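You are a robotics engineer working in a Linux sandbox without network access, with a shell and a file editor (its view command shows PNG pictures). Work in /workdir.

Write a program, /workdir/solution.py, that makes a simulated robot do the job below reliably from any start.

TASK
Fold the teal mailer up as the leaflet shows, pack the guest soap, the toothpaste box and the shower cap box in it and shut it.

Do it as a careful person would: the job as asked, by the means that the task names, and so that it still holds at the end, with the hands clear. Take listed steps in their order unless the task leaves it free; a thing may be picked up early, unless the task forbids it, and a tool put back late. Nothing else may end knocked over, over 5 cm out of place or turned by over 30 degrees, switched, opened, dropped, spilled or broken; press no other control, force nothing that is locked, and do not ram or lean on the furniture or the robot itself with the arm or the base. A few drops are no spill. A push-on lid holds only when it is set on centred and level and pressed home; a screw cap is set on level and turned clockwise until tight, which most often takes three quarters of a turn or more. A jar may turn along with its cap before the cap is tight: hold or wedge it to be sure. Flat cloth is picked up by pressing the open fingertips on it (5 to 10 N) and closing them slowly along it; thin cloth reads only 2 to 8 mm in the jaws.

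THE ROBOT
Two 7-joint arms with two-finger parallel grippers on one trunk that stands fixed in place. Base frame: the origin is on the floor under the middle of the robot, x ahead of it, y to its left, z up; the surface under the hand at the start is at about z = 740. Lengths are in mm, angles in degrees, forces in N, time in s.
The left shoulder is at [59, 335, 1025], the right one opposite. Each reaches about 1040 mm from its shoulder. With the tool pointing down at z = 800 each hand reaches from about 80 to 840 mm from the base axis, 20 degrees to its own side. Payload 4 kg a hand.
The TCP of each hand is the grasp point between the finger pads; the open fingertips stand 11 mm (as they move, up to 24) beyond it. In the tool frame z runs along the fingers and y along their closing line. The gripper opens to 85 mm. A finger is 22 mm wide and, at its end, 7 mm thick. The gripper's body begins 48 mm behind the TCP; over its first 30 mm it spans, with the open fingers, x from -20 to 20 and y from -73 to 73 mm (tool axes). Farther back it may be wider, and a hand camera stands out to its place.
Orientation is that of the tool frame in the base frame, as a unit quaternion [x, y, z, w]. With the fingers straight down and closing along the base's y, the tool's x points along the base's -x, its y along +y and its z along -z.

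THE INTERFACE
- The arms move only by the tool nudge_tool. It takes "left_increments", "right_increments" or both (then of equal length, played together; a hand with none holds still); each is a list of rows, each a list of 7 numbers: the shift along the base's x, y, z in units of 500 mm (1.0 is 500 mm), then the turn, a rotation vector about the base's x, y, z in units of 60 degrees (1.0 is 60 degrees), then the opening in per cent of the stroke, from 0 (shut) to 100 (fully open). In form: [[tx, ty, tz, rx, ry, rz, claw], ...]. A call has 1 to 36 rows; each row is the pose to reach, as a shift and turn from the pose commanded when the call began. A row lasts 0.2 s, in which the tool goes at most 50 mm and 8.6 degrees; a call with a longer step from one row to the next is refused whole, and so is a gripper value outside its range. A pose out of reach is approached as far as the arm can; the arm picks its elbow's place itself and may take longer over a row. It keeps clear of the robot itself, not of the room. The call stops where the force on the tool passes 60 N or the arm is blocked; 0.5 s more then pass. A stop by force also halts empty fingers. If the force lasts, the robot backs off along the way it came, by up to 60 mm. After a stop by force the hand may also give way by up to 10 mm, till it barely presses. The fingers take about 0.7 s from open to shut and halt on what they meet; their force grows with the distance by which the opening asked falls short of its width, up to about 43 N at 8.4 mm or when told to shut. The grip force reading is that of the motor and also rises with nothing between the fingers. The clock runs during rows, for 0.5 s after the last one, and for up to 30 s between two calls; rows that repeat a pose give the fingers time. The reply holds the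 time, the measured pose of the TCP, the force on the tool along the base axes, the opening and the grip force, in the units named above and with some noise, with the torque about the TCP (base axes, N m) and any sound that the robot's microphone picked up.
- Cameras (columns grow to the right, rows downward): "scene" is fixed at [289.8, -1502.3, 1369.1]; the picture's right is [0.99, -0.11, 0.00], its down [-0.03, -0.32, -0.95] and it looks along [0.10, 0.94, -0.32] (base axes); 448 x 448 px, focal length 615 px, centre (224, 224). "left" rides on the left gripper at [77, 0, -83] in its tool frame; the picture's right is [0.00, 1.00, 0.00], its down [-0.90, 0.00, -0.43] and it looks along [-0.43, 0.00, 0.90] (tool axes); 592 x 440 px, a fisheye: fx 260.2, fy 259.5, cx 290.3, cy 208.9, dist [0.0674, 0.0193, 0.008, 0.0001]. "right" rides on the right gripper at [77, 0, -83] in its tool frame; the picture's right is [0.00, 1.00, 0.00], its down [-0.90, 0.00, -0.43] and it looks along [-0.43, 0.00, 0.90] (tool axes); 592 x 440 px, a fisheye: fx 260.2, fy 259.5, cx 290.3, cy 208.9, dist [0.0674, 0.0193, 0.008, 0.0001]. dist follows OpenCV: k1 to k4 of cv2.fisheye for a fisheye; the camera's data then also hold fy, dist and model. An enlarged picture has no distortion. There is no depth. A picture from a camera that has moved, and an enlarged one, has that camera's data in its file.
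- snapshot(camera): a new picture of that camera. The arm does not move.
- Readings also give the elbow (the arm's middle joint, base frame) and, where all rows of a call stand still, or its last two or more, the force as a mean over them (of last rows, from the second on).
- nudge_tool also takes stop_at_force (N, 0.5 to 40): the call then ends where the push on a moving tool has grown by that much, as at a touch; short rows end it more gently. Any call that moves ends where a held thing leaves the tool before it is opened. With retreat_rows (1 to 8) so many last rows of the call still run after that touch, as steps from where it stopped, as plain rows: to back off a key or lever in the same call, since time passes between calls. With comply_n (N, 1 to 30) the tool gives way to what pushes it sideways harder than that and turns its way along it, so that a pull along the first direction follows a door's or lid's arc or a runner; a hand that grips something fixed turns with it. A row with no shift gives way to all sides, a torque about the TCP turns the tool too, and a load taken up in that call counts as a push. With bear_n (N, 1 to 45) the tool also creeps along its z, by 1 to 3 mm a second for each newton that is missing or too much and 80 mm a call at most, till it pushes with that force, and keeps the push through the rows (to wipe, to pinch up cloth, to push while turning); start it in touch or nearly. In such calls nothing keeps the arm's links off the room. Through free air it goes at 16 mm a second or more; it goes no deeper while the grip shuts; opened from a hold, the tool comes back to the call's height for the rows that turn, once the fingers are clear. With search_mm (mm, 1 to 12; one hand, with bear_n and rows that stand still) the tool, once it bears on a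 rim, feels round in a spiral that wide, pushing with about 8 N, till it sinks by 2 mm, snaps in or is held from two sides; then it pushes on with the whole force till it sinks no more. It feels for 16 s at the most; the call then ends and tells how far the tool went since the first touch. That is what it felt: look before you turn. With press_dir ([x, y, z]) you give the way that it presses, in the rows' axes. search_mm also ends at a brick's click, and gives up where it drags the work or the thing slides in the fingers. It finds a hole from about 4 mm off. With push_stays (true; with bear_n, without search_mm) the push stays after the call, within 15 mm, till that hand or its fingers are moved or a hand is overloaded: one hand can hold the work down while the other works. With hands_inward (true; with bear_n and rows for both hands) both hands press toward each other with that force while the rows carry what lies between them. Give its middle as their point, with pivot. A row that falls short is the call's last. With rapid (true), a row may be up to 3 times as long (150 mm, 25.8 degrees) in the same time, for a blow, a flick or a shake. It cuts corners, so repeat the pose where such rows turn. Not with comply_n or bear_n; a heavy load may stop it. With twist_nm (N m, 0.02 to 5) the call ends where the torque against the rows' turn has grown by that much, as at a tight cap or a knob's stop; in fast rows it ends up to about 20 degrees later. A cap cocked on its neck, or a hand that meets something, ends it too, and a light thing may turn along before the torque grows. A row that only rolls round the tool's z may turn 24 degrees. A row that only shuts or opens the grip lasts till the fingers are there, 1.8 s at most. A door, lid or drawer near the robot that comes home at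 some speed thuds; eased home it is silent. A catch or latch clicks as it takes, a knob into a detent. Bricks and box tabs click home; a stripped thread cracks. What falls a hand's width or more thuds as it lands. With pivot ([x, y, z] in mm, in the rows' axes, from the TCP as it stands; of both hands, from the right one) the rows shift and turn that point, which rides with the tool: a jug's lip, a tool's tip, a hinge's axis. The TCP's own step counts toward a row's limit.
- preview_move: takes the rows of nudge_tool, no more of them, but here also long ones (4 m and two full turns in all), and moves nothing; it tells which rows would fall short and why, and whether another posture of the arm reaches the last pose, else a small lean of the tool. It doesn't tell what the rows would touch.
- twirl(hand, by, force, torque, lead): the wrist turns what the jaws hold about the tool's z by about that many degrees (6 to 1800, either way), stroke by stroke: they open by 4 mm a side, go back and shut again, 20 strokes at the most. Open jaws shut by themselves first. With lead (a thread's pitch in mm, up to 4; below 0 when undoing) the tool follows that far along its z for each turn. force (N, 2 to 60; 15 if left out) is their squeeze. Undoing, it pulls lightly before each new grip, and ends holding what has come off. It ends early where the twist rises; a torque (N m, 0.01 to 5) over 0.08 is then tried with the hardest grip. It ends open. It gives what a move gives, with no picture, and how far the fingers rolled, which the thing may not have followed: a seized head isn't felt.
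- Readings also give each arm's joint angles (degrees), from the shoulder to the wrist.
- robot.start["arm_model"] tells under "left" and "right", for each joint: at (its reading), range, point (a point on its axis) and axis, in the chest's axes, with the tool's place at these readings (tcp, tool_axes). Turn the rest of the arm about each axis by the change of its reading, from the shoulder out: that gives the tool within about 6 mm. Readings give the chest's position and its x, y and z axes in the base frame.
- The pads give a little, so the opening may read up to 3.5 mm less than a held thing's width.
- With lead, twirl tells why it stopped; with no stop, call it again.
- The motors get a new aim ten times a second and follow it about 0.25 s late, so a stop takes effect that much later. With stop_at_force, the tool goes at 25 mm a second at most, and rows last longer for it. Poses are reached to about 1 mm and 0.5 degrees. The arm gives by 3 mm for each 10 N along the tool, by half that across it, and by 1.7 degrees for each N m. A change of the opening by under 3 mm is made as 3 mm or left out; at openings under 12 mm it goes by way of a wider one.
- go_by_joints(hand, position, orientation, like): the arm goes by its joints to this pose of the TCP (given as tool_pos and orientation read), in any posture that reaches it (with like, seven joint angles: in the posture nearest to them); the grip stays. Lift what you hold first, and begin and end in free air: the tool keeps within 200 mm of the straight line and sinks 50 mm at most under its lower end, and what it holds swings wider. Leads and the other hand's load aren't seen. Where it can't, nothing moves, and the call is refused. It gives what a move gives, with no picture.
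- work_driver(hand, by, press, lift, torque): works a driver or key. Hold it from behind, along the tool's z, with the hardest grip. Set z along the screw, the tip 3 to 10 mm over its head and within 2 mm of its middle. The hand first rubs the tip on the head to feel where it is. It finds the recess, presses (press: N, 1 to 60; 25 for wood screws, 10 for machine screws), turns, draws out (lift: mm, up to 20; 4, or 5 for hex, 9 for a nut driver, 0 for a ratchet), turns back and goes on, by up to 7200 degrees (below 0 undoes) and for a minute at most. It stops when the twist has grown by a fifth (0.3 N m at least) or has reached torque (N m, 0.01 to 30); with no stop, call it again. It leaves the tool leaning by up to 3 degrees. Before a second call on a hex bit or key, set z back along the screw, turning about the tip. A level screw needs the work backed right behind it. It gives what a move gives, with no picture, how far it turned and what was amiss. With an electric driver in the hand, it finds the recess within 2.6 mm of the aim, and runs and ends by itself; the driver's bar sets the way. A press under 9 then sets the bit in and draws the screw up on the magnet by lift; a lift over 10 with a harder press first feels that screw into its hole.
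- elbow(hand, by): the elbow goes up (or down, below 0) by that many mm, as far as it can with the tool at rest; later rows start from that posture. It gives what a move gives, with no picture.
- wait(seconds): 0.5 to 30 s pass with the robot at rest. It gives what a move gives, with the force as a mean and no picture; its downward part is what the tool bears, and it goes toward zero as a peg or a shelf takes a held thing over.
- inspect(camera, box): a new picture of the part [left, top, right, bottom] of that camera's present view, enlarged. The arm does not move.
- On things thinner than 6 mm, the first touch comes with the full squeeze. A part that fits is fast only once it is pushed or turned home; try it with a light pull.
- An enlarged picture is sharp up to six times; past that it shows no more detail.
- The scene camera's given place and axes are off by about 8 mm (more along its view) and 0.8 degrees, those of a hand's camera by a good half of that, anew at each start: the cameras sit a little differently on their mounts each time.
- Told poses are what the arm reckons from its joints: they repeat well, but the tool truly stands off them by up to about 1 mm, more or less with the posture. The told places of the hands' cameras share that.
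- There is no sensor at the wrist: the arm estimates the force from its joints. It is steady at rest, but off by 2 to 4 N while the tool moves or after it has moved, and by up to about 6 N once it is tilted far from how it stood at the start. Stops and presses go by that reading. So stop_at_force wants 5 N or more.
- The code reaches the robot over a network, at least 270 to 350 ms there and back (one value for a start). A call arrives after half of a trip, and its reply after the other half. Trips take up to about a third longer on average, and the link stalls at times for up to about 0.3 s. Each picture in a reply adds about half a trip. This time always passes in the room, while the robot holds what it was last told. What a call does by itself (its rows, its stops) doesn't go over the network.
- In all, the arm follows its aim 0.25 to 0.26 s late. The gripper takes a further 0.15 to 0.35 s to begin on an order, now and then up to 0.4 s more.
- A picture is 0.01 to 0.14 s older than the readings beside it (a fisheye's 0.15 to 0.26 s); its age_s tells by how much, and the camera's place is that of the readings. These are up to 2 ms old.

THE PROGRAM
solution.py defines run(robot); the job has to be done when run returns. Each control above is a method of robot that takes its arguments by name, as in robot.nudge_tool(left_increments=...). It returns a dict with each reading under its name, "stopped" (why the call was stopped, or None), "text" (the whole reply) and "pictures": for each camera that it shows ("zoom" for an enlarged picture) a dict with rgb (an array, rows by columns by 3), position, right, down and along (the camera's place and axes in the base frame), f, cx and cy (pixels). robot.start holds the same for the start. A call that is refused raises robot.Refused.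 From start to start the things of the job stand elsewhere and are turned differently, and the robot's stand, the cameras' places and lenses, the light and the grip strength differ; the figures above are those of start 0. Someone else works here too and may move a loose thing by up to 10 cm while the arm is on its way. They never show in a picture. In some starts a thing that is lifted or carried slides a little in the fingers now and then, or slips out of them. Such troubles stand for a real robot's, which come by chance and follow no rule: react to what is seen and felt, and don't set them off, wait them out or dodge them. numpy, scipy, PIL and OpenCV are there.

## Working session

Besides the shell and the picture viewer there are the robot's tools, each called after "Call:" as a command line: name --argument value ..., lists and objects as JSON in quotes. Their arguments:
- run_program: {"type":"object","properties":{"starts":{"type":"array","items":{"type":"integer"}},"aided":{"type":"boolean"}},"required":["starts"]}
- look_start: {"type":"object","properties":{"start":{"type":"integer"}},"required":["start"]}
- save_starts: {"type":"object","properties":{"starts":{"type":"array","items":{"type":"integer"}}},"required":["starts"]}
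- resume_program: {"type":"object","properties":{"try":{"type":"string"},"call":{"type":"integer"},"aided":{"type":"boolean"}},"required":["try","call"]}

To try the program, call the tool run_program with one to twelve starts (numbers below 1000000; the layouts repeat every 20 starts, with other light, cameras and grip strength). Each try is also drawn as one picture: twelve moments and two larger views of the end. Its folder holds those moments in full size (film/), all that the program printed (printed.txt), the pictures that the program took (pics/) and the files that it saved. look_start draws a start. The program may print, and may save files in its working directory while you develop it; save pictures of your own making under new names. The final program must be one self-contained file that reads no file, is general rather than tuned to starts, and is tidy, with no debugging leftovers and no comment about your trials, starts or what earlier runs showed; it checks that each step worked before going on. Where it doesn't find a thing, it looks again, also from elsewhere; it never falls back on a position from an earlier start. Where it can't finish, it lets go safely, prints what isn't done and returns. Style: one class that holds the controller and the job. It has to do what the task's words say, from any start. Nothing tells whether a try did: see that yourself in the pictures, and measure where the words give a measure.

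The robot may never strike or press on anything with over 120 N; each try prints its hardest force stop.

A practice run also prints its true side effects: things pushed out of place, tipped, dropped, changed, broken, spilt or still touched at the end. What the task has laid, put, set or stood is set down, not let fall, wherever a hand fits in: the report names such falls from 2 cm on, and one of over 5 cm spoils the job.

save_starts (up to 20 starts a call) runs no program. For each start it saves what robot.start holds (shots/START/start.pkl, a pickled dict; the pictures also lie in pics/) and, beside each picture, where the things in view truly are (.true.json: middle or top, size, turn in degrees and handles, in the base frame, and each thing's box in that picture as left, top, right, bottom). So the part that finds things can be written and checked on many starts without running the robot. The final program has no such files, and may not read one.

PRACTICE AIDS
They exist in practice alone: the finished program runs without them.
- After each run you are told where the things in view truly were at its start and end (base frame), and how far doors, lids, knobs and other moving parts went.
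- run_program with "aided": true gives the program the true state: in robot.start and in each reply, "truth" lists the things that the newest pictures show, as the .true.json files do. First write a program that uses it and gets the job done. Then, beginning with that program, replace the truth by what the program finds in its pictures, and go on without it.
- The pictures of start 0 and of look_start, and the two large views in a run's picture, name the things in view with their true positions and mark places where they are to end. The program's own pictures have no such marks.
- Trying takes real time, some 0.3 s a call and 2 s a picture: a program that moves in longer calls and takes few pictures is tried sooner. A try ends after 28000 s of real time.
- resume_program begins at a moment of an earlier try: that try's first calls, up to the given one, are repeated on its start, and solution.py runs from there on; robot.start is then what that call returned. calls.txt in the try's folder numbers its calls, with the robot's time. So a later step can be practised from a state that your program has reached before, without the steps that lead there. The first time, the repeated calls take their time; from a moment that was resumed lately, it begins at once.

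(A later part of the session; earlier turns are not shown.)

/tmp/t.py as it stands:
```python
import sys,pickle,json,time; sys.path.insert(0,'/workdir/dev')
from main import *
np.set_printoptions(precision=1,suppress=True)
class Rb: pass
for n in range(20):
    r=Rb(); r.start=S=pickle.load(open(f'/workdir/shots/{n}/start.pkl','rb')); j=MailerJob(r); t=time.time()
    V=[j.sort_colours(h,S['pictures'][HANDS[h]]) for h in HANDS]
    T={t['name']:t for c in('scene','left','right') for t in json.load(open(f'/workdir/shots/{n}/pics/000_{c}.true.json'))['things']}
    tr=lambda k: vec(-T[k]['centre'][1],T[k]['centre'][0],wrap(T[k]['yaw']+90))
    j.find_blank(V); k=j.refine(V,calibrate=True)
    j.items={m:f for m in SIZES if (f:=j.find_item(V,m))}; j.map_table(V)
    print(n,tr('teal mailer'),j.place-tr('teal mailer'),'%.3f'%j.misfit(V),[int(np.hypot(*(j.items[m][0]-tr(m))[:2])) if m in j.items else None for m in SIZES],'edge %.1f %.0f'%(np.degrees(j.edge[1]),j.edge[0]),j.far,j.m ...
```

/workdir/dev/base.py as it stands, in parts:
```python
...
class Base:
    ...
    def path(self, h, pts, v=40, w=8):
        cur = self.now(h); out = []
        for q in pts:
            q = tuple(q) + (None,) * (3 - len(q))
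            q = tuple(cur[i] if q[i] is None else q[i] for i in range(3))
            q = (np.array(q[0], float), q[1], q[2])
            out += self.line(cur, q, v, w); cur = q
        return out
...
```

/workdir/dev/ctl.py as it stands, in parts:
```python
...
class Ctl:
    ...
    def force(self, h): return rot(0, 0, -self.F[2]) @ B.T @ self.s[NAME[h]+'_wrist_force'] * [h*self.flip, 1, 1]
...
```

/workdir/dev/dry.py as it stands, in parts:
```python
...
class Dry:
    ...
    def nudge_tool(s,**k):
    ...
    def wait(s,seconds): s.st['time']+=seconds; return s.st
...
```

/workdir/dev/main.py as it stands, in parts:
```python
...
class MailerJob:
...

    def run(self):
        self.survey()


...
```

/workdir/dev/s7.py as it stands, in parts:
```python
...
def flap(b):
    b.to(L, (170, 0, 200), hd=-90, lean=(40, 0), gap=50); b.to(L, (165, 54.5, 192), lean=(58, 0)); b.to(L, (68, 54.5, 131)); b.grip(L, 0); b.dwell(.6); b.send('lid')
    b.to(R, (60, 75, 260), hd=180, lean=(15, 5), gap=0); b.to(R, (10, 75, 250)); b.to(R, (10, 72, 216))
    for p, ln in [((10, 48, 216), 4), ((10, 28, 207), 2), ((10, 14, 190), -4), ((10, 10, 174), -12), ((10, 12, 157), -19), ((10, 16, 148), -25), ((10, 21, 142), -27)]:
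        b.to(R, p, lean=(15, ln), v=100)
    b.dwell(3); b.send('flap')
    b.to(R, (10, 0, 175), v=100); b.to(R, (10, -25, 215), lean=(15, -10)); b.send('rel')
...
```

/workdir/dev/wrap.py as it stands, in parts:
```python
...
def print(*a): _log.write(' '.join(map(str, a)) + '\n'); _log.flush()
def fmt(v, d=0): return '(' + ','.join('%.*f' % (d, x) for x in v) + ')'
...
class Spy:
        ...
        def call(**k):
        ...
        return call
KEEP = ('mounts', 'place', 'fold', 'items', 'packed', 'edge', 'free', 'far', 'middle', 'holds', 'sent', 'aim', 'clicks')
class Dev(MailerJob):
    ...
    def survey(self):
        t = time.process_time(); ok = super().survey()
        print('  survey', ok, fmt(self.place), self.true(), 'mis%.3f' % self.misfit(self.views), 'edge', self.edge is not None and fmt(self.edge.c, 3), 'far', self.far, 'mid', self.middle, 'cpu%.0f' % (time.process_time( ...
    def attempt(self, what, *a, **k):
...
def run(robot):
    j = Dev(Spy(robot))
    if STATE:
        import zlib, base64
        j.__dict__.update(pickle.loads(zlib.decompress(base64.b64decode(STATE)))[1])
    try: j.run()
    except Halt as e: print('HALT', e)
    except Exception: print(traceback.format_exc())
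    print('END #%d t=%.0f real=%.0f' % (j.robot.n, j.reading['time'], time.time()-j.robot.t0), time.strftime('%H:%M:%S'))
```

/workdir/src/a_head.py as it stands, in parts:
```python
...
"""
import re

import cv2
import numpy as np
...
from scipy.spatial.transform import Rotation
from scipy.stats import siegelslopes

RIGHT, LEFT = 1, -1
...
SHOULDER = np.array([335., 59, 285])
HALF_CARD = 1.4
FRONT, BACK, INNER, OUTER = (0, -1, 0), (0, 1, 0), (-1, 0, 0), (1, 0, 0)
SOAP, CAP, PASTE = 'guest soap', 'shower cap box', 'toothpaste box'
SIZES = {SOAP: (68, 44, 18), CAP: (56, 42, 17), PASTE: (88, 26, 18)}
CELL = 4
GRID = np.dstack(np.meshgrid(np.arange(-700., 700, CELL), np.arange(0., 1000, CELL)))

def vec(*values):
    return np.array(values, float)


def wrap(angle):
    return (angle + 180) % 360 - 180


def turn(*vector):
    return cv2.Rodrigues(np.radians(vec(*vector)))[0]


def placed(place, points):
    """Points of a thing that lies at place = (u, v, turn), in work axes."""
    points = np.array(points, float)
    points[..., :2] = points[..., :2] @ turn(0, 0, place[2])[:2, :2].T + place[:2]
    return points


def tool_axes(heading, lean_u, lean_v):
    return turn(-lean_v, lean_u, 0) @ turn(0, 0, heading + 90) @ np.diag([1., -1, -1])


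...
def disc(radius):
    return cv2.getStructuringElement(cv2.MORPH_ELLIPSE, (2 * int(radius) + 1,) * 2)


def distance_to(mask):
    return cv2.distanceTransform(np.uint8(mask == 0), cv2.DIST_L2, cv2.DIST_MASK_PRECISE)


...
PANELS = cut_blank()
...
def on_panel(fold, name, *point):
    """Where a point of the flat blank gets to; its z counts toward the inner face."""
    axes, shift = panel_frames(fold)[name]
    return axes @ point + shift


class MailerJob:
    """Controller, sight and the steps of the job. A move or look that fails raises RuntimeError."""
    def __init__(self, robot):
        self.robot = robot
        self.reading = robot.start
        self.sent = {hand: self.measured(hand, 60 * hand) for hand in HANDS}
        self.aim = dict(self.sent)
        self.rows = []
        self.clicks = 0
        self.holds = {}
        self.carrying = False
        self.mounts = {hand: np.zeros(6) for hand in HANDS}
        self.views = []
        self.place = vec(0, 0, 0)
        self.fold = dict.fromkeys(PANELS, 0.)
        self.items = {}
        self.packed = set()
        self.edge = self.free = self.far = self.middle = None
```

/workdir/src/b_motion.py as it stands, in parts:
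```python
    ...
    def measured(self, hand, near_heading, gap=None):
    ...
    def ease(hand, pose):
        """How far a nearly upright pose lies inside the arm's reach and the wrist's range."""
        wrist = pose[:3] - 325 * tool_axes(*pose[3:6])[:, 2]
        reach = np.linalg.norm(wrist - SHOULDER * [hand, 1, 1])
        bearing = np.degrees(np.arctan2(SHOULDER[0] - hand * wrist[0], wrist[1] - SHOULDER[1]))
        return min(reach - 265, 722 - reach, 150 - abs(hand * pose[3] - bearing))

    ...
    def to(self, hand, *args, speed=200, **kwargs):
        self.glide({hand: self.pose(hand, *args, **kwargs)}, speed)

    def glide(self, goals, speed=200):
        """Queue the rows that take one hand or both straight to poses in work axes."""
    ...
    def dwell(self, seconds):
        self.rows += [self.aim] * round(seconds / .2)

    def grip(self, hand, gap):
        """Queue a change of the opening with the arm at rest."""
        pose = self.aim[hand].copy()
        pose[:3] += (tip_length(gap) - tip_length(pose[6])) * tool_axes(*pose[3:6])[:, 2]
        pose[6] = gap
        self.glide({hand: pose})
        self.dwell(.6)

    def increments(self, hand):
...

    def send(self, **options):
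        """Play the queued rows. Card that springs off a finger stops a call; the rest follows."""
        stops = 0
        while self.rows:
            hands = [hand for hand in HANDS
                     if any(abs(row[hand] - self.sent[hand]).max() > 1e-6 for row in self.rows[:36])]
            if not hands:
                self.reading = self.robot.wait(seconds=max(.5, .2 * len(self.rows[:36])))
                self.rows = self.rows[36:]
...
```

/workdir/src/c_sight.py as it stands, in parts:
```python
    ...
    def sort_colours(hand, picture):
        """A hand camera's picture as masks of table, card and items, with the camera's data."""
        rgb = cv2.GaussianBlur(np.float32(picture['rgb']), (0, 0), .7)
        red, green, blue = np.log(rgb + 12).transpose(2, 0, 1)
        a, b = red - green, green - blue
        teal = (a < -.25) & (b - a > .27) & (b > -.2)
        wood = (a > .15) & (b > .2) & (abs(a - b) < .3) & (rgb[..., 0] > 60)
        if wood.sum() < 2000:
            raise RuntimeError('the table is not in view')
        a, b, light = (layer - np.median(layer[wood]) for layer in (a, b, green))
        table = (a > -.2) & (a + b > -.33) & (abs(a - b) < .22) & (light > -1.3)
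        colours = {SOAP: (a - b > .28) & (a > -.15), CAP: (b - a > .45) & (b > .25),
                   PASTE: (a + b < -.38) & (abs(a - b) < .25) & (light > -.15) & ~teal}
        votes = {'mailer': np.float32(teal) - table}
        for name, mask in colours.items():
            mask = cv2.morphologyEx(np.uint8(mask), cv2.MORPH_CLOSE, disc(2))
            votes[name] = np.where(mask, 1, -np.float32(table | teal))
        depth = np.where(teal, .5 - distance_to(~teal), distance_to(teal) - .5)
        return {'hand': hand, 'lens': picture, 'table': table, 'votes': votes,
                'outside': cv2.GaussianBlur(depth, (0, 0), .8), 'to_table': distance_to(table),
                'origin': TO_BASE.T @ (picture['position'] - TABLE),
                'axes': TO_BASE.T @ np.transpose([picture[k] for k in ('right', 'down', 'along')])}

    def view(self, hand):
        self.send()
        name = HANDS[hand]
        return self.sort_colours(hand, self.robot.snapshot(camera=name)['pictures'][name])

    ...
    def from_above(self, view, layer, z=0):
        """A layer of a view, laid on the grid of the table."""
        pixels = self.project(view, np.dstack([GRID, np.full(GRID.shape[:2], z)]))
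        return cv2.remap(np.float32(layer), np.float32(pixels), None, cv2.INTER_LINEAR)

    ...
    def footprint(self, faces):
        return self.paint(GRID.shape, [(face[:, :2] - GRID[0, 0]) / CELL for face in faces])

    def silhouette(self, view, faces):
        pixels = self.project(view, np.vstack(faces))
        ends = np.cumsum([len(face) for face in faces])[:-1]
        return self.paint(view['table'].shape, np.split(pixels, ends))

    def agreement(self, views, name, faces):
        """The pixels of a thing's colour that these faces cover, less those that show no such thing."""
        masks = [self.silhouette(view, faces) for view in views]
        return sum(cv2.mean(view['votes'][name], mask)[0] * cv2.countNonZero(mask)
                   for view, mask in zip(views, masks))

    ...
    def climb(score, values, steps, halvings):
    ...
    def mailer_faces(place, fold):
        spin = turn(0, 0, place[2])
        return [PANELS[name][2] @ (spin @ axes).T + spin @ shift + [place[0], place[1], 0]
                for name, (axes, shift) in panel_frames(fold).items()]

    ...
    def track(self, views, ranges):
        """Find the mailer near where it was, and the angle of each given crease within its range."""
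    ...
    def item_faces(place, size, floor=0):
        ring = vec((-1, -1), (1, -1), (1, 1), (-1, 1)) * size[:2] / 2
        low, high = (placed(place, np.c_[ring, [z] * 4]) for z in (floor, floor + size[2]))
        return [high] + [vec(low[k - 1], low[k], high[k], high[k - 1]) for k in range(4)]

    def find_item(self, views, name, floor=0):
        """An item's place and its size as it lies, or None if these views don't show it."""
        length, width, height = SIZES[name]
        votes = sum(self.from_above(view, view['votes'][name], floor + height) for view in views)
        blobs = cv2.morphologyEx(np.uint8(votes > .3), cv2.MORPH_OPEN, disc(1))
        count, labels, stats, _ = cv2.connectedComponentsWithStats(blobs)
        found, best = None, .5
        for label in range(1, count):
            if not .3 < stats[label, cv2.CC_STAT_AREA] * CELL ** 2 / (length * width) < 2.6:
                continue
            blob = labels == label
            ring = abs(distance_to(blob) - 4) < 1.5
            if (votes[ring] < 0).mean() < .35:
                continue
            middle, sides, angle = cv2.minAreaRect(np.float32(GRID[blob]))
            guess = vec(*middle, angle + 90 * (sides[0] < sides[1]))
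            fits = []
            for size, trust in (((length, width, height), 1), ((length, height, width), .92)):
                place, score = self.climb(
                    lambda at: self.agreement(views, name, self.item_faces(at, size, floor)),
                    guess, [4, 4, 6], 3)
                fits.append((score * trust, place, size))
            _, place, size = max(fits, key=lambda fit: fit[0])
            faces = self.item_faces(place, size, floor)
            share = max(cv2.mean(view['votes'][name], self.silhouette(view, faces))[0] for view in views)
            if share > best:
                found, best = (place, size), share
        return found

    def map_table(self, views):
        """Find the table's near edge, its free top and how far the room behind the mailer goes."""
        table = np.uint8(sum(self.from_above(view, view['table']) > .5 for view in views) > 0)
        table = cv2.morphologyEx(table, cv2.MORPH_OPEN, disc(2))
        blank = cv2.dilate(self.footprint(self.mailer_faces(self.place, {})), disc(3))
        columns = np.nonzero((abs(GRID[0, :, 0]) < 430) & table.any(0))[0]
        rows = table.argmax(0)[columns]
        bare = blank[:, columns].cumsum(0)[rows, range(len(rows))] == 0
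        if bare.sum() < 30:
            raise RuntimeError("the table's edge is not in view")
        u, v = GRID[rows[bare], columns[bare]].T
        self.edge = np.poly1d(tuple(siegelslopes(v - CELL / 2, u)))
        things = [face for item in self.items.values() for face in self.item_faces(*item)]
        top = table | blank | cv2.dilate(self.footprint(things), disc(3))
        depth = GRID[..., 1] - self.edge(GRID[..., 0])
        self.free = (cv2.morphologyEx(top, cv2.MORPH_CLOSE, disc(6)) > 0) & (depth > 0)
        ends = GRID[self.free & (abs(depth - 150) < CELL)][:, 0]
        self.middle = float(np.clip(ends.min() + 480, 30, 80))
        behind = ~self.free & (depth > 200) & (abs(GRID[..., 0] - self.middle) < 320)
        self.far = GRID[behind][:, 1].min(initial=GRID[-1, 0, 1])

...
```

View /workdir/pics/a.png

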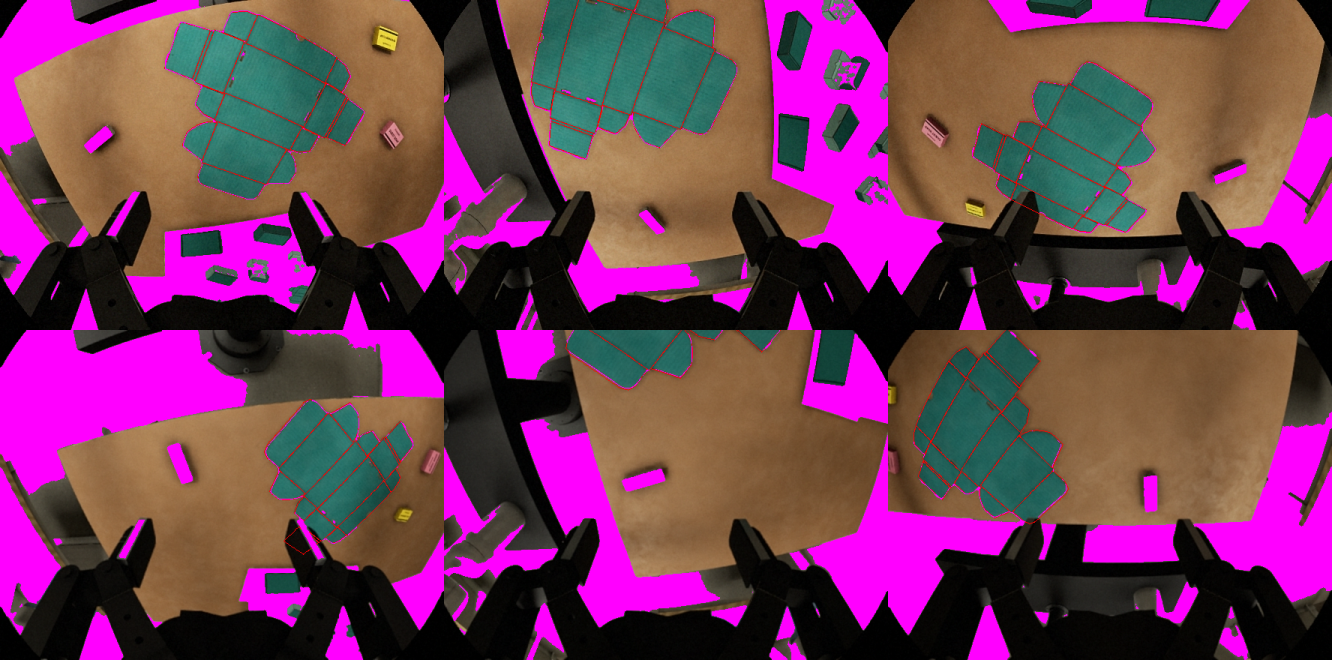

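```bash
cd /workdir && python3 - <<'E'
import re
def sub(f,a,b):
    s=open(f).read(); assert s.count(a)==1,(f,a,s.count(a)); open(f,'w').write(s.replace(a,b))
A,B,C='src/a_head.py','src/b_motion.py','src/c_sight.py'
sub(A,"""        self.sent = {hand: self.measured(hand, 60 * hand) for hand in HANDS}
""","""        self.sent = {hand: self.measured(hand, hand * self.reading[name + '_joint angles'][6])
                     for hand, name in HANDS.items()}
""")
sub(A,"CELL = 4\n","""SLOTS = {SOAP: (-46, 20), PASTE: (55, -20), CAP: (9, 0)}  # u in the mailer, tilt as it goes in
GRIPS = {'front': ((55, -54.5, 36), -90, (15, 0)), 'flap': ((50, 54.5, 203), -90, (25, 0)),
         'side': ((95, -10, 44), 180, (0, -10)), 'corner': ((95, -30, 44), 180, (0, -25)),
         'lid': ((68, 54.5, 131), -90, (58, 0))}  # point, heading, lean
CELL = 4
""")
sub(A,"HALF_CARD = 1.4\nFRONT, BACK","HALF_CARD = 1.4\nFLOOR = 2 * HALF_CARD\nFRONT, BACK")
sub(A,"        self.carrying = False\n","")
s=open(B).read()
s=s[:s.index("    def send(self")]+'''    def send(self, touch=None):
        """Play the queued rows; with touch, only until the push has grown by that force.

        Card that springs off a finger also stops a call. The remaining rows then follow.
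        """
        stops, options = 0, {'stop_at_force': touch} if touch else {}
        while self.rows:
            hands = [hand for hand in HANDS
                     if any(abs(row[hand] - self.sent[hand]).max() > 1e-6 for row in self.rows[:36])]
            if not hands:
                self.reading = self.robot.wait(seconds=max(.5, .2 * len(self.rows[:36])))
                self.rows = self.rows[36:]
                continue
            moves = {HANDS[hand] + '_increments': self.increments(hand) for hand in hands}
            count = min(map(len, moves.values()))
            rows, self.rows, goal, self.aim = self.rows, [], self.aim, self.sent
            self.reading = self.robot.nudge_tool(
                **{name: move[:count] for name, move in moves.items()}, **options)
            text, why = self.reading['text'], self.reading['stopped']
            self.clicks += text.count('click')
            if not why and 'out of reach' not in text:
                self.sent, self.rows, self.aim = rows[count - 1], rows[count:], goal
                continue
            number = re.search(r'row (\\d+)', why or text)
            last = min(int(number[1]), count) - 1 if number else count - 1
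            self.aim = self.sent = {**rows[last], **{
                hand: self.measured(hand, rows[last][hand][3], rows[last][hand][6]) for hand in hands}}
            stops += 1
            slipped = 'left the tool' in (why or '')
            if why and touch and not slipped:
                return
            carrying = any(self.holds.get(hand) in SIZES for hand in hands)
            if stops > 5 or (why and (carrying or not slipped)):
                raise RuntimeError(why or 'a pose is out of reach')
            rest = rows[last if why else last + 1:]
            if rest:
                self.glide(rest[0], 100)
                self.rows, self.aim = self.rows + rest[1:], goal

    def come_down(self, hand, pose, speed=200):
        """Queue the way to a pose from straight above it."""
        self.glide({hand: np.r_[pose[:2], max(pose[2], self.aim[hand][2]), pose[3:]]})
        self.glide({hand: pose}, speed)

    def withdraw(self, hands, heading=-60):
        """Raise hands to their own sides, from where their cameras see the mailer."""
        goals = {hand: vec(self.middle + 200 * hand, np.clip(self.place[1], 400, 560), 270,
                           heading * hand, 0, 0, 85) for hand in hands}
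        if any(abs(goals[hand] - self.aim[hand]).max() > 20 for hand in hands):
            self.glide({hand: self.pose(hand, z=max(250, self.aim[hand][2])) for hand in hands}, 240)
            self.glide(goals)

    def felt(self, hand, what):
        self.send()
        return self.reading[f'{HANDS[hand]}_{what}']

'''
open(B,'w').write(s)
s=open(C).read()
s=s[:s.index("    def run(self):")]
a=s.index("    def find_item(self"); b=s.index("    def map_table(self")
s=s[:a]+'''    def fit_item(self, views, name, place, size, floor):
        """An item's place near a guess, and how well its colour fills it there (up to 1)."""
        place, _ = self.climb(lambda at: self.agreement(views, name, self.item_faces(at, size, floor)),
                              place, [4, 4, 6], 3)
        faces = self.item_faces(place, size, floor)
        return place, max(cv2.mean(view['votes'][name], self.silhouette(view, faces))[0] for view in views)

    def find_item(self, views, name, floor=0):
        """An item's place and its size as it lies, or None if these views don't show it."""
        length, width, height = SIZES[name]
        votes = sum(self.from_above(view, view['votes'][name], floor + height) for view in views)
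        blobs = cv2.morphologyEx(np.uint8(votes > .3), cv2.MORPH_OPEN, disc(1))
        count, labels, stats, _ = cv2.connectedComponentsWithStats(blobs)
        found, best = None, .4
        for label in range(1, count):
            if not .3 < stats[label, cv2.CC_STAT_AREA] * CELL ** 2 / (length * width) < 2.6:
                continue
            blob = labels == label
            apart = (votes[abs(distance_to(blob) - 5) < 2.5] < 0).mean()
            if apart < .6:
                continue
            middle, sides, angle = cv2.minAreaRect(np.float32(GRID[blob]))
            guess, fits = vec(*middle, angle + 90 * (sides[0] < sides[1])), []
            for size, trust in (((length, width, height), 1), ((length, height, width), .92)):
                place, share = self.fit_item(views, name, guess, size, floor)
                score = self.agreement(views, name, self.item_faces(place, size, floor))
                fits.append((score * trust, share * apart, place, size))
            _, share, place, size = max(fits, key=lambda fit: fit[0])
            if share > best:
                found, best = (place, size), share
        return found

'''+s[b:]
s=s.replace("""        for name, mask in colours.items():
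            mask = cv2.morphologyEx(np.uint8(mask), cv2.MORPH_CLOSE, disc(2))
            votes[name] = np.where(mask, 1, -np.float32(table | teal))
""","""        known = np.float32(table | teal | colours[SOAP] | colours[CAP])
        for name, mask in colours.items():
            mask = cv2.morphologyEx(np.uint8(mask), cv2.MORPH_CLOSE, disc(2))
            votes[name] = np.where(cv2.morphologyEx(mask, cv2.MORPH_OPEN, disc(1)), 1, -known)
""")
s+='''    def look(self, ranges=None, busy=None):
        """Find the mailer again with the free hands' cameras, if need be from other sides."""
        hands = [hand for hand in HANDS if hand not in self.holds and hand != busy]
        place, fold, ranges, self.views = self.place, self.fold, ranges or {}, []
        for heading in (-60, 0, -120):
            self.withdraw(hands, heading)
            self.views += [self.view(hand) for hand in hands]
            self.fold = dict(fold)
            if self.track(self.views, ranges):
                return
            self.place, self.fold = place, fold
            ranges = {**{name: (0, 120) for name in PANELS if name != 'base'}, **ranges}
        raise RuntimeError('the mailer does not look as expected')

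'''
open(C,'w').write(s)
E
cat > src/d_job.py <<'E'
    # ---------------------------------------------------------------- holding and shifting the mailer

    def press(self, hand, pose):
        """Hold a panel down with the fingertips; the pose's depth sets the force."""
        self.come_down(hand, np.r_[pose[:2], 12, pose[3:]])
        self.dwell(.2)
        self.glide({hand: pose}, 35)

    @staticmethod
    def backed(pose, distance):
        return np.r_[pose[:3] - distance * tool_axes(*pose[3:6])[:, 2], pose[3:]]

    def hold(self, hand, where):
        """Grip a wall of the mailer and free the other hand."""
        if self.holds.get(hand) == where:
            return
        self.let_go(*HANDS)
        self.withdraw(HANDS)
        pose = self.pose(hand, *GRIPS[where], 44)
        self.come_down(hand, self.backed(pose, 110))
        self.glide({hand: pose})
        self.pinch(hand, where)
        goal = vec(self.middle, np.clip(470, self.edge + 75, self.far - 150), 180)
        if where == 'front' and not self.lies_at(goal, 10):
            self.to(hand, by=(0, 0, 5))
            for self.place in self.route(goal):
                self.to(hand, *GRIPS[where], z=self.aim[hand][2], speed=80)
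            self.to(hand, by=(0, 0, -5))
        self.look()

    def pinch(self, hand, where):
        self.holds[hand] = where
        self.grip(hand, 0)
        self.to(hand, by=(0, 0, -1.5))
        #> gripped
        if not 1.2 < self.felt(hand, 'width') < 16:
            raise RuntimeError(f"the grip on the mailer's {where} missed")

    def let_go(self, *hands):
        for hand in hands:
            if self.holds.pop(hand, None):
                self.grip(hand, 30)
                self.glide({hand: self.backed(self.aim[hand], 110)})

    def lies_at(self, goal, within):
        return max(*abs(goal - self.place)[:2], 2 * abs(wrap(goal[2] - self.place[2]))) < within

    def route(self, goal):
        """Places by which the mailer gets to a goal, clear of the leaflet and of the robot."""
        way = np.r_[(goal - self.place)[:2], wrap(goal[2] - self.place[2])]
        count = int(max(np.hypot(*way[:2]) / 12, abs(way[2]) / 4)) + 2
        places = np.linspace(self.place, self.place + way, count)[1:]
        near = max(190, self.edge - 130)
        for place in places[:-1]:
            _, v, z = np.vstack(self.mailer_faces(place, self.fold)).T
            place[1] += min(max(0, near - v[z < 20].min()), self.far - 20 - v.max())
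        return places

    def longest_stroke(self, goal):
        """The hand and its poses that take the blank farthest by pressing on an outer side wall."""
        places, strokes = np.vstack([self.place, self.route(goal)]), []
        for hand, side, heading in product(HANDS, (1, -1), (-270, -90, 90, 270)):
            poses = [np.r_[placed(place, (130 * side, -8, -8)), place[2] + heading, 0, 0, 66]
                     for place in places]
            room = np.minimum.accumulate([
                min(self.ease(hand, pose), pose[1] - self.edge - 40, hand * (pose[0] - self.middle) + 50)
                for pose in poses])
            count = (room > 0).sum()
            strokes.append((count, room[count - 1], hand, poses[:count]))
        count, _, hand, poses = max(strokes, key=lambda stroke: stroke[:2])
        if count < 2:
            raise RuntimeError('the blank is out of reach')
        return hand, poses

    def slide(self, goal, within):
        """Slide and turn the blank on the table, stroke by stroke."""
        for _ in range(8):
            if self.lies_at(goal, within):
                return
            hand, poses = self.longest_stroke(goal)
            self.press(hand, poses[0])
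            for pose in poses[1:]:
                self.glide({hand: pose}, 90)
            self.dwell(.4)
            #> slid
            self.to(hand, z=12, speed=50)
            self.look({'back': (40, 100)} if self.fold['back'] > 40 else None)
        if not self.lies_at(goal, 2 * within):
            raise RuntimeError('the blank does not slide into place')

    # ---------------------------------------------------------------- folding the tray

    def tipping_place(self):
        """Where the flat blank's front wall overhangs the table's edge."""
        return vec(self.middle, np.clip(self.far - 298, self.edge + 62, self.edge + 74), 0)

    def raise_back(self):
        """Tip the blank over the table's edge, get a finger under the flap and overbend the back wall."""
        def hook(angle, u=62):
            lean = np.interp(angle, (70, 130), (55, 35)), np.interp(angle, (70, 130), (10, 25))
            at = on_panel({'back': angle}, 'flap', u, 254, -np.interp(angle, (0, 90, 130), (24, 8, 4)))
            return self.pose(RIGHT, at, 90, lean, 0)

        def swing(start, end):
            for angle in np.linspace(start, end, int(abs(end - start) / 9) + 2)[1:]:
                self.glide({RIGHT: hook(angle)})

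        flat, start = self.fold['back'] < 20, max(9.5, self.fold['back'] - 10)
        self.slide(self.tipping_place(), 5 if flat else 30)
        self.come_down(RIGHT, hook(start, 112))
        if flat:
            self.press(LEFT, self.pose(LEFT, (0, -102, -4), 0, (0, 0), 85))
            #> seesaw
        self.glide({RIGHT: hook(start)}, 100)
        if flat:
            self.to(LEFT, z=6, speed=25)
            self.to(LEFT, z=25)
            self.press(LEFT, self.pose(LEFT, (55, 0, -4), 90, (30, -8), 0))
            swing(start, 75)
            swing(75, start := 25)
            self.to(LEFT, z=25)
        self.press(LEFT, self.pose(LEFT, (190, 0, -8), 90, (32, 0), 70))
        swing(start, 146)
        self.dwell(5)
        #> over
        swing(146, 58)
        self.glide({RIGHT: hook(58, 130), LEFT: self.pose(LEFT, z=40)})
        self.fold['back'] = 76
        self.look({'back': (0, 110)})
        return self.fold['back'] > 62

    def raise_front(self):
        """Tip the blank by its lid, get a finger under the front wall and overbend that."""
        def hook(angle):
            at = on_panel({'front': angle}, 'front', 45, -np.interp(angle, (10, 50), (108, 102)),
                          -np.interp(angle, (48, 90, 146), (12, 8, 3)))
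            self.to(RIGHT, at, lean=(np.interp(angle, (20, 110), (5, 20)), -45))

        def on_flap(angle):
            return self.pose(LEFT, on_panel({'back': angle}, 'flap', 30, 250, 8), 90, (40, -15), 0)

        self.slide(vec(self.middle, np.clip(480, self.edge + 140, self.far - 230), 135), 14)
        flat, back = self.fold['front'] < 35, self.fold['back']
        self.come_down(RIGHT, self.pose(RIGHT, (45, -145, 10), 0, (5, -45), 0))
        if flat:
            self.come_down(LEFT, on_flap(back + 15))
            for angle in (back, back - 10, max(back - 20, 42)):
                self.glide({LEFT: on_flap(angle)}, 100)
            #> tilt
        self.to(RIGHT, (45, -110, 10), speed=100)
        if flat:
            for angle in (back - 10, back, back + 16):
                self.glide({LEFT: on_flap(angle)}, 100)
            self.to(LEFT, (90, -10, 150), 180, (10, -10), 85)
        self.press(LEFT, self.pose(LEFT, (55, 15, -12), 180, (0, 0), 85))
        #> hold
        for angle in (*range(20, 141, 10), 148, 156):
            hook(angle)
        self.dwell(5)
        #> over
        for angle in range(140, 60, -10):
            hook(angle)
        self.glide({RIGHT: self.pose(RIGHT, (60, -110, 100)), LEFT: self.pose(LEFT, z=90)})
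        self.fold.update(front=83, back=back - 6)
        self.look({'front': (0, 110), 'back': (40, 100)})
        return self.fold['front'] > 74

    def fold_ears(self, hand):
        """Sweep this side's two ears round until they lie nearly flat on their walls."""
        self.hold(-hand, 'front')
        back, front = ((name, self.side(hand)) for name in ('back_ear', 'front_ear'))
        if self.fold[back] < 70:
            slack = np.interp(self.fold['back'], (60, 90), (1.25, 0))
            self.come_down(hand, self.pose(hand, (190, 95, 22), 180, (48, 8), 0))
            for at, lean, more in [((133, 92, 22), (48, 8), 0), ((130, 74, 24), (48, 8), 0),
                                   ((131, 54, 27), (48, 0), 0), ((120, 34, 29), (45, -10), 2),
                                   ((102, 25, 31), (35, -16), 3), ((86, 24, 31), (22, -18), 5),
                                   ((73, 30, 30), (12, -18), 5), ((65, 40, 29), (5, -18), 6)]:
                self.to(hand, at, lean=lean, by=slack * vec(0, more, -3), speed=100)
            self.dwell(4)
            #> back ear
            self.to(hand, (80, 22, 32), speed=100)
            self.to(hand, (110, -3, 40), speed=100)
            self.to(hand, (130, -20, 90), lean=(5, 0))
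        if self.fold[front] < 70:
            self.come_down(hand, self.pose(hand, (130, -85, 90), 180, (5, 0), 0))
            for at in (127, -78), (131, -53), (127, -36), (114, -23), (95, -17), (78, -22), (68, -33):
                self.to(hand, (*at, 32), speed=100)
            self.dwell(4)
            #> front ear
            self.to(hand, (76, -21, 40), speed=100)
            self.to(hand, (85, -16, 90), speed=100)
            self.to(hand, (150, -30, 120))
        self.fold.update({back: 93, front: 93})
        self.look({back: (0, 110), front: (0, 110), 'back': (40, 100)})
        return min(self.fold[back], self.fold[front]) >= 70

    def raise_side(self, hand):
        """Lift the mailer, get a finger under this side's strip and crease its outer wall."""
        def shovel(angle, u=214):
            at = on_panel({('outer', 1): angle}, ('inner', 1), u, -25, -np.interp(angle, (0, 45), (8, 2)))
            self.to(hand, at, lean=(np.interp(angle, (15, 90), (52, 15)), 0), pad=OUTER)

        self.hold(-hand, 'front')
        wall = 'outer', self.side(hand)
        self.come_down(hand, self.pose(hand, (248, -25, 7), 180, (52, 0), 60, pad=OUTER, by=(25, 0, 0)))
        self.to(-hand, by=(0, 0, 28), speed=100)
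        self.to(hand, (216, -25, 7), pad=OUTER, speed=100)
        #> under
        self.to(-hand, by=(0, 0, -28), speed=100)
        for angle in range(10, 91, 10):
            shovel(angle)
        self.dwell(1)
        #> up
        for angle in range(80, 29, -10):
            shovel(angle)
        shovel(30, 270)
        self.fold[wall] = 41
        self.look({wall: (0, 90)})
        return self.fold[wall] > 30

    def hold_lid_upright(self, hand):
        """Push the leaning lid upright with one finger, then grip its flap."""
        def behind(angle, gap=50):
            at = on_panel({'back': angle}, 'flap', 50, 283, -HALF_CARD)
            return self.pose(hand, at, *GRIPS['flap'][1:], gap, by=(0, 0, -22), pad=BACK)

        self.hold(-hand, 'front')
        self.come_down(hand, behind(self.fold['back'] - 4))
        for angle in np.linspace(self.fold['back'], 90, 6):
            self.glide({hand: behind(angle)}, 100)
        self.glide({hand: behind(90, 12)}, 30)
        self.pinch(hand, 'flap')
        self.let_go(-hand)
        self.fold['back'] = 89
        self.look()

    def lock_side(self, hand):
        """Roll this side's inner wall over the ears and press it down until its two tabs click."""
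        def under(angle, u=212, z=0):
            return on_panel({('outer', 1): angle}, ('inner', 1), u, 0, z)

        side = self.side(hand)
        if self.fold['inner', -side] > 70:
            self.hold(-hand, 'side')
        elif self.holds.get(-hand) != 'flap':
            self.hold_lid_upright(-hand)
        self.clicks, start = 0, min(self.fold['outer', side] - 13, 35)
        self.come_down(hand, self.pose(hand, under(start, 255), 180, (45, -10), 0))
        self.to(hand, under(start))
        for angle in (45, 60, 75):
            self.to(hand, under(angle, z=-10), lean=(np.interp(angle, (45, 90), (40, 30)), -10))
        for u, z, lean, gap in ((110, 114, 30, 10), (92, 114, 28, 56), (77, 110, 28, 56),
                                (57, 93, 25, 56), (51, 69, 25, 56)):
            self.to(hand, (u, 0, z), lean=(lean, -10), gap=gap, pad=INNER, speed=60)
        #> rolled
        for z, lean, gap in (38, 12, 48), (32, 4, 36), (28, 0, 28), (28, 0, 20), (28, 0, 13):
            self.to(hand, (100.5, 0, z), lean=(lean, -10), gap=gap, pad=OUTER, speed=40)
            self.dwell(.4)
        self.to(hand, (95.5, 0, 28), gap=6)
        self.dwell(1)
        #> pinched
        tucked = self.felt(hand, 'width') < 15
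        self.to(hand, (102, 0, 28), gap=30, pad=OUTER, speed=15)
        self.dwell(.4)
        self.to(hand, z=85)
        if tucked:
            self.to(hand, (95, -10, 85), gap=0)
            self.dwell(.6)
            self.to(hand, z=72)
            self.to(hand, z=56, speed=20)
            self.dwell(.6)
            #> pressed
            self.to(hand, z=85)
        self.to(hand, (150, -30, 130))
        creases = [(name, side) for name in ('outer', 'top', 'inner', 'front_ear', 'back_ear')]
        self.fold.update(dict.fromkeys([*creases, 'front', 'back'], 90))
        self.send()
        self.look(None if self.clicks >= 2 else dict.fromkeys(creases[:3], (0, 100)))
        return self.clicks >= 2

    # ---------------------------------------------------------------- packing

    def grasp_pose(self, place, z, gap):
        """The hand and the pose that best take or leave an item at this place."""
        choices = [(hand, vec(*place[:2], z, heading, *turn(0, 0, heading)[:2, 1] * 8, gap))
                   for hand in HANDS for heading in wrap(place[2] + 90) + vec(-180, 0, 180)]
        return max(choices, key=lambda choice: min(self.ease(*choice), 40) - abs(choice[1][3]) / 10
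                   + np.clip(choice[0] * (place[0] - self.middle), -60, 60))

    def sight(self, name):
        """Hover over an item until two looks agree on its place; return the hand."""
        for height in (140, 70, 70, 70, 70):
            place, size = self.items[name]
            hand, pose = self.grasp_pose(place, height, 85)
            self.withdraw([-hand])
            self.come_down(hand, pose)
            found = self.find_item([self.view(hand)], name) or self.search(name)
            self.items[name] = found
            shift = found[0] - place
            if height < 100 and max(*abs(shift[:2]), abs(wrap(2 * shift[2]))) < 8:
                return hand
        raise RuntimeError(f'the {name} does not lie still')

    def search(self, name):
        self.withdraw(HANDS)
        for u, v, heading in (200, 480, 70), (330, 420, 150), (330, 560, 0), (150, 480, -60):
            self.glide({hand: vec(self.middle + u * hand, v, 290, heading * hand, 0, 0, 85)
                        for hand in HANDS})
            found = self.find_item([self.view(hand) for hand in HANDS], name)
            if found:
                return found
        raise RuntimeError(f'the {name} is nowhere to be seen')

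    def pick(self, name):
        """Take an item from the table with a light grip; return the hand."""
        hand = self.sight(name)
        place, size = self.items[name]
        pose = self.aim[hand].copy()
        pose[3] += wrap(2 * (place[2] + 90 - pose[3])) / 2
        self.come_down(hand, np.r_[place[:2], 7, pose[3:6], size[1] + 24], 100)
        self.holds[hand] = name
        self.grip(hand, size[1] - 3)
        self.to(hand, z=25, speed=60)
        #> picked
        if not self.has_item(hand):
            raise RuntimeError(f'the grip on the {name} missed')
        return hand

    def has_item(self, hand):
        return self.felt(hand, 'grip_force') > 8 and self.felt(hand, 'width') < self.aim[hand][6] + 7

    def set_down(self, hand, z):
        """Lower the held item until it touches, at about this height of the fingertips, and open."""
        self.to(hand, z=z - 1, speed=25)
        self.send(touch=7)
        #> set
        del self.holds[hand]
        self.grip(hand, self.aim[hand][6] + 8)
        self.glide({hand: self.backed(self.aim[hand], 25)}, 60)
        self.glide({hand: self.backed(self.aim[hand], 75)})

    def clear_space(self):
        """Move items aside that lie where the blank and the hands will pass."""
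        for name in SIZES:
            faces = [face for place in [self.place, *self.route(self.tipping_place())]
                     for face in self.mailer_faces(place, {})]
            room = np.minimum(distance_to(self.footprint(faces)) * CELL - 30,
                              abs(GRID[..., 0] - self.middle) - 325)
            if room[self.footprint(self.item_faces(*self.items[name])) > 0].min() > 0:
                continue
            others = [face for other in SIZES if other != name for face in self.item_faces(*self.items[other])]
            room = np.minimum.reduce([room - 35, distance_to(~self.free) * CELL - 50,
                                      distance_to(self.footprint(others)) * CELL - 75])
            hand = self.pick(name)
            cost = np.linalg.norm(GRID - (self.middle + 380 * hand, 560), axis=2) - 20 * np.minimum(room, 0)
            place = vec(*GRID.reshape(-1, 2)[cost.argmin()], 90)
            self.to(hand, z=35)
            self.come_down(hand, vec(*place[:2], 20, 0, 0, 8, self.aim[hand][6]))
            self.items[name] = place, self.items[name][1]
            self.send()
            self.set_down(hand, 5)
        self.look()
        return True

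    def pack(self, name):
        """Lay an item on the mailer's floor. Those by the side walls go in edge first, to clear the knuckles."""
        if self.holds:
            self.let_go(*HANDS)
            self.look()
        hand = self.pick(name)
        size, (u, tilt) = self.items[name][1], vec(*SLOTS[name]) * self.side(hand)
        self.look()
        self.to(hand, z=35)
        self.to(hand, (200, -25, 35), 180, (0, -8))
        self.to(hand, z=90)
        self.to(hand, (u - tilt / 2, -5, 90))
        tip = self.aim[hand]
        place, share = self.fit_item([self.view(hand)], name, vec(*tip[:2], tip[3] + 90), size, 85)
        if share < .3 or not self.has_item(hand):
            raise RuntimeError(f'the {name} has slipped')
        slid = np.clip((turn(0, 0, -self.place[2])[:2, :2] @ (place - tip[:3])[:2])[1], -8, 20)
        self.to(hand, (u, 2 - slid, 90), lean=(tilt, -8))
        self.send()
        self.set_down(hand, FLOOR + 5 + size[1] / 2 * np.sin(np.radians(abs(tilt))))
        self.to(hand, (0, -25, 130), lean=(0, -8), gap=85)
        found = self.find_item([self.view(hand)], name, FLOOR) or self.search(name)
        self.items[name] = found
        self.look()
        return self.is_inside(name)

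    def is_inside(self, name):
        corners = self.item_faces(*self.items[name])[0] - [*self.place[:2], 0]
        return (abs(corners @ turn(0, 0, self.place[2]))[:, :2] < (84, 56)).all()

    # ---------------------------------------------------------------- shutting

    def fold_flap(self):
        self.hold(LEFT, 'lid')
        self.come_down(RIGHT, self.pose(RIGHT, (10, 75, 216), 180, (15, 5), 0))
        for v, z, lean in ((48, 216, 4), (28, 207, 2), (14, 190, -4), (10, 174, -12), (12, 157, -19),
                           (16, 148, -25), (21, 142, -27)):
            self.to(RIGHT, (10, v, z), lean=(15, lean), speed=100)
        self.dwell(4)
        #> flap
        self.to(RIGHT, (10, 0, 175), speed=100)
        self.to(RIGHT, (10, -25, 215), lean=(15, -10))
        self.fold['flap'] = 77
        self.look({'flap': (0, 110)})
        return self.fold['flap'] > 60

    def fold_wing(self, hand, where):
        """Sweep this side's wing round with one finger and pinch it flat on the lid."""
        self.hold(-hand, where)
        wing = 'wing', self.side(hand)
        self.come_down(hand, self.pose(hand, (190, 98, 150), -90, (58, 0), 40))
        for u, v, gap in ((128, 78, 40), (128, 55, 40), (124, 34, 60), (108, 18, 70), (93, 14, 70),
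                          (76, 16, 70), (60, 26, 50), (52, 39, 18), (52, 45, 11)):
            self.to(hand, (u, v, 112), gap=gap, pad=FRONT, speed=60)
        self.dwell(5)
        #> wing
        for at, gap in (((60, 26, 112), 50), ((76, 5, 112), 70), ((80, -12, 112), 80), ((160, -12, 160), 80)):
            self.to(hand, at, gap=gap, pad=FRONT, speed=60)
        self.fold[wing] = 97
        self.look({wing: (0, 120), 'lid': (0, 30)})
        return self.fold[wing] > 85

    def shut_lid(self):
        """Clamp the flap against the wings, swing it in behind the front wall and push the lid home."""
        def straddle(angle, more):
            fold = {'back': 90, 'lid': angle, 'flap': 113}
            rear = on_panel(fold, 'lid', 0, 185.4, -HALF_CARD)
            span = rear - on_panel(fold, 'flap', 0, 265.4, -HALF_CARD)
            lean = -np.degrees(np.arctan2(span[2], span[1]))
            return self.pose(RIGHT, rear - span / 2, -90, (0, lean), np.linalg.norm(span) + more)

        def push(angle, lean):
            at = on_panel({'back': 90, 'lid': angle}, 'lid', 0, 185.4, -HALF_CARD)
            self.to(RIGHT, at, lean=(0, lean), gap=58, pad=BACK, speed=60)

        self.let_go(*HANDS)
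        self.look({'lid': (0, 70), 'flap': (50, 110)})
        start = self.fold['lid']
        self.come_down(RIGHT, straddle(start, 10) + (0, 0, 30, 0, 0, 0, 0))
        self.glide({RIGHT: straddle(start, 10)}, 50)
        self.glide({RIGHT: straddle(start, -4)})
        self.dwell(1)
        #> clamp
        for angle in np.linspace(start, 64, 9)[1:]:
            self.glide({RIGHT: straddle(angle, -4)}, 50)
        self.dwell(.4)
        #> swung
        push(65, -34)
        self.dwell(1)
        #> opened
        for angle, lean in (68, -15), (75, -5), (85, 0), (90, 0), (93, 0), (96, 0):
            push(angle, lean)
        self.dwell(2)
        #> home
        self.to(RIGHT, by=(0, 0, 60), speed=60)
        self.dwell(2)
        self.fold.update(lid=90, flap=90)
        self.look({'lid': (0, 90)})
        return self.fold['lid'] > 84

    # ---------------------------------------------------------------- the whole job

    def clear_hands(self):
        """Put down and let go of whatever is held, and raise both hands."""
        self.rows, self.aim = [], self.sent
        for hand in HANDS:
            if self.holds.get(hand) in SIZES and self.has_item(hand):
                self.set_down(hand, 5)
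        self.let_go(*HANDS)
        self.withdraw(HANDS)
        self.send()

    def attempt(self, what, step, *args):
        """Repeat a step until its check passes, three times at most."""
        upset = False
        for _ in range(3):
            try:
                if upset and self.views:
                    self.clear_hands()
                    self.look()
                upset = False
                if step(*args):
                    return True
                print(f'Not yet done: {what}.')
            except (RuntimeError, self.robot.Refused) as trouble:
                print(f'Trouble while trying to {what}: {trouble}')
                upset = True
        return False

    def run(self):
        steps = [('find the mailer and the items', self.survey),
                 ('make room for folding', self.clear_space),
                 ('raise the back wall', self.raise_back),
                 ('raise the front wall', self.raise_front),
                 ('fold the first ears in', self.fold_ears, RIGHT),
                 ('fold the other ears in', self.fold_ears, LEFT),
                 ('raise the first side wall', self.raise_side, LEFT),
                 ('raise the other side wall', self.raise_side, RIGHT),
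                 ('lock the first side wall', self.lock_side, LEFT),
                 ('lock the other side wall', self.lock_side, RIGHT),
                 *((f'pack the {name}', self.pack, name) for name in SLOTS),
                 ('fold the tuck flap', self.fold_flap),
                 ('fold the first lid wing', self.fold_wing, RIGHT, 'lid'),
                 ('fold the other lid wing', self.fold_wing, LEFT, 'corner'),
                 ('shut the lid', self.shut_lid)]
        while steps and self.attempt(*steps[0]):
            del steps[0]
        try:
            self.clear_hands()
        except (RuntimeError, self.robot.Refused) as trouble:
            print(f'The hands are not clear: {trouble}')
        print('Not done: ' + ', '.join(step[0] for step in steps) if steps else 'The mailer is packed and shut.')


def run(robot):
    MailerJob(robot).run()
E
cat > dev/ed.py <<'E'
A,B,C,D,W=['/workdir/'+f for f in('src/a_head.py','src/b_motion.py','src/c_sight.py','src/d_job.py','dev/wrap.py')]
def sub(f,a,b):
    s=open(f).read(); assert s.count(a)==1,(f,a,s.count(a)); open(f,'w').write(s.replace(a,b))
def fn(f,name,new):
    "replace method"
    import re
    s=open(f).read(); a=s.index('    def '+name+'('); m=re.search(r'\n\n(    (def |@|# ---)|\ndef )',s[a:]); b=a+m.start()+1 if m else len(s.rstrip('\n'))+1
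    open(f,'w').write(s[:a]+new.lstrip('\n')+s[b:])
E
python3 - <<'E'
import sys; sys.path.insert(0,'/workdir/dev')
from ed import *
sub(A,"import re\n","import re\nfrom itertools import product\n")
sub(A,"from scipy.stats import siegelslopes\n","")
sub(A,"        self.packed = set()\n","")
sub(A,"self.edge = self.free = self.far = self.middle = None","self.middle = 0\n        self.edge = self.far = self.free = None")
sub(C,"""        u, v = GRID[rows[bare], columns[bare]].T
        self.edge = np.poly1d(tuple(siegelslopes(v - CELL / 2, u)))
""","""        self.edge = np.median(GRID[rows[bare], 0, 1])
""")
sub(C,"self.edge(GRID[..., 0])","self.edge")
sub(W,"self.edge is not None and fmt(self.edge.c, 3)","self.edge")
sub(W,"'packed', ","")
sub(W,"        j.__dict__.update(","        j.views = [None]; j.__dict__.update(")
E
dev/mk && python3 /tmp/t.py 2>&1 | head -3; sed -i "s/'edge %.1f %.0f'%(np.degrees(j.edge\[1\]),j.edge\[0\])/j.edge/" /tmp/t.py; cp /tmp/t.py dev/t.py; python3 dev/t.py | cut -d']' -f3- | tr '\n' '|'
```

```text
Traceback (most recent call last):
  File "/tmp/t.py", line 12, in <module>
    print(n,tr('teal mailer'),j.place-tr('teal mailer'),'%.3f'%j.misfit(V),[int(np.hypot(*(j.items[m][0]-tr(m))[:2])) if m in j.items else None for m in SIZES],'edge %.1f %.0f'%(np.degrees(j.edge[1]),j.edge[0]),j.far,j.middle,'%.1fs'%(time.time()-t))
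  File "<stdin>", line 77, in <module>
ValueError: substring not found
```

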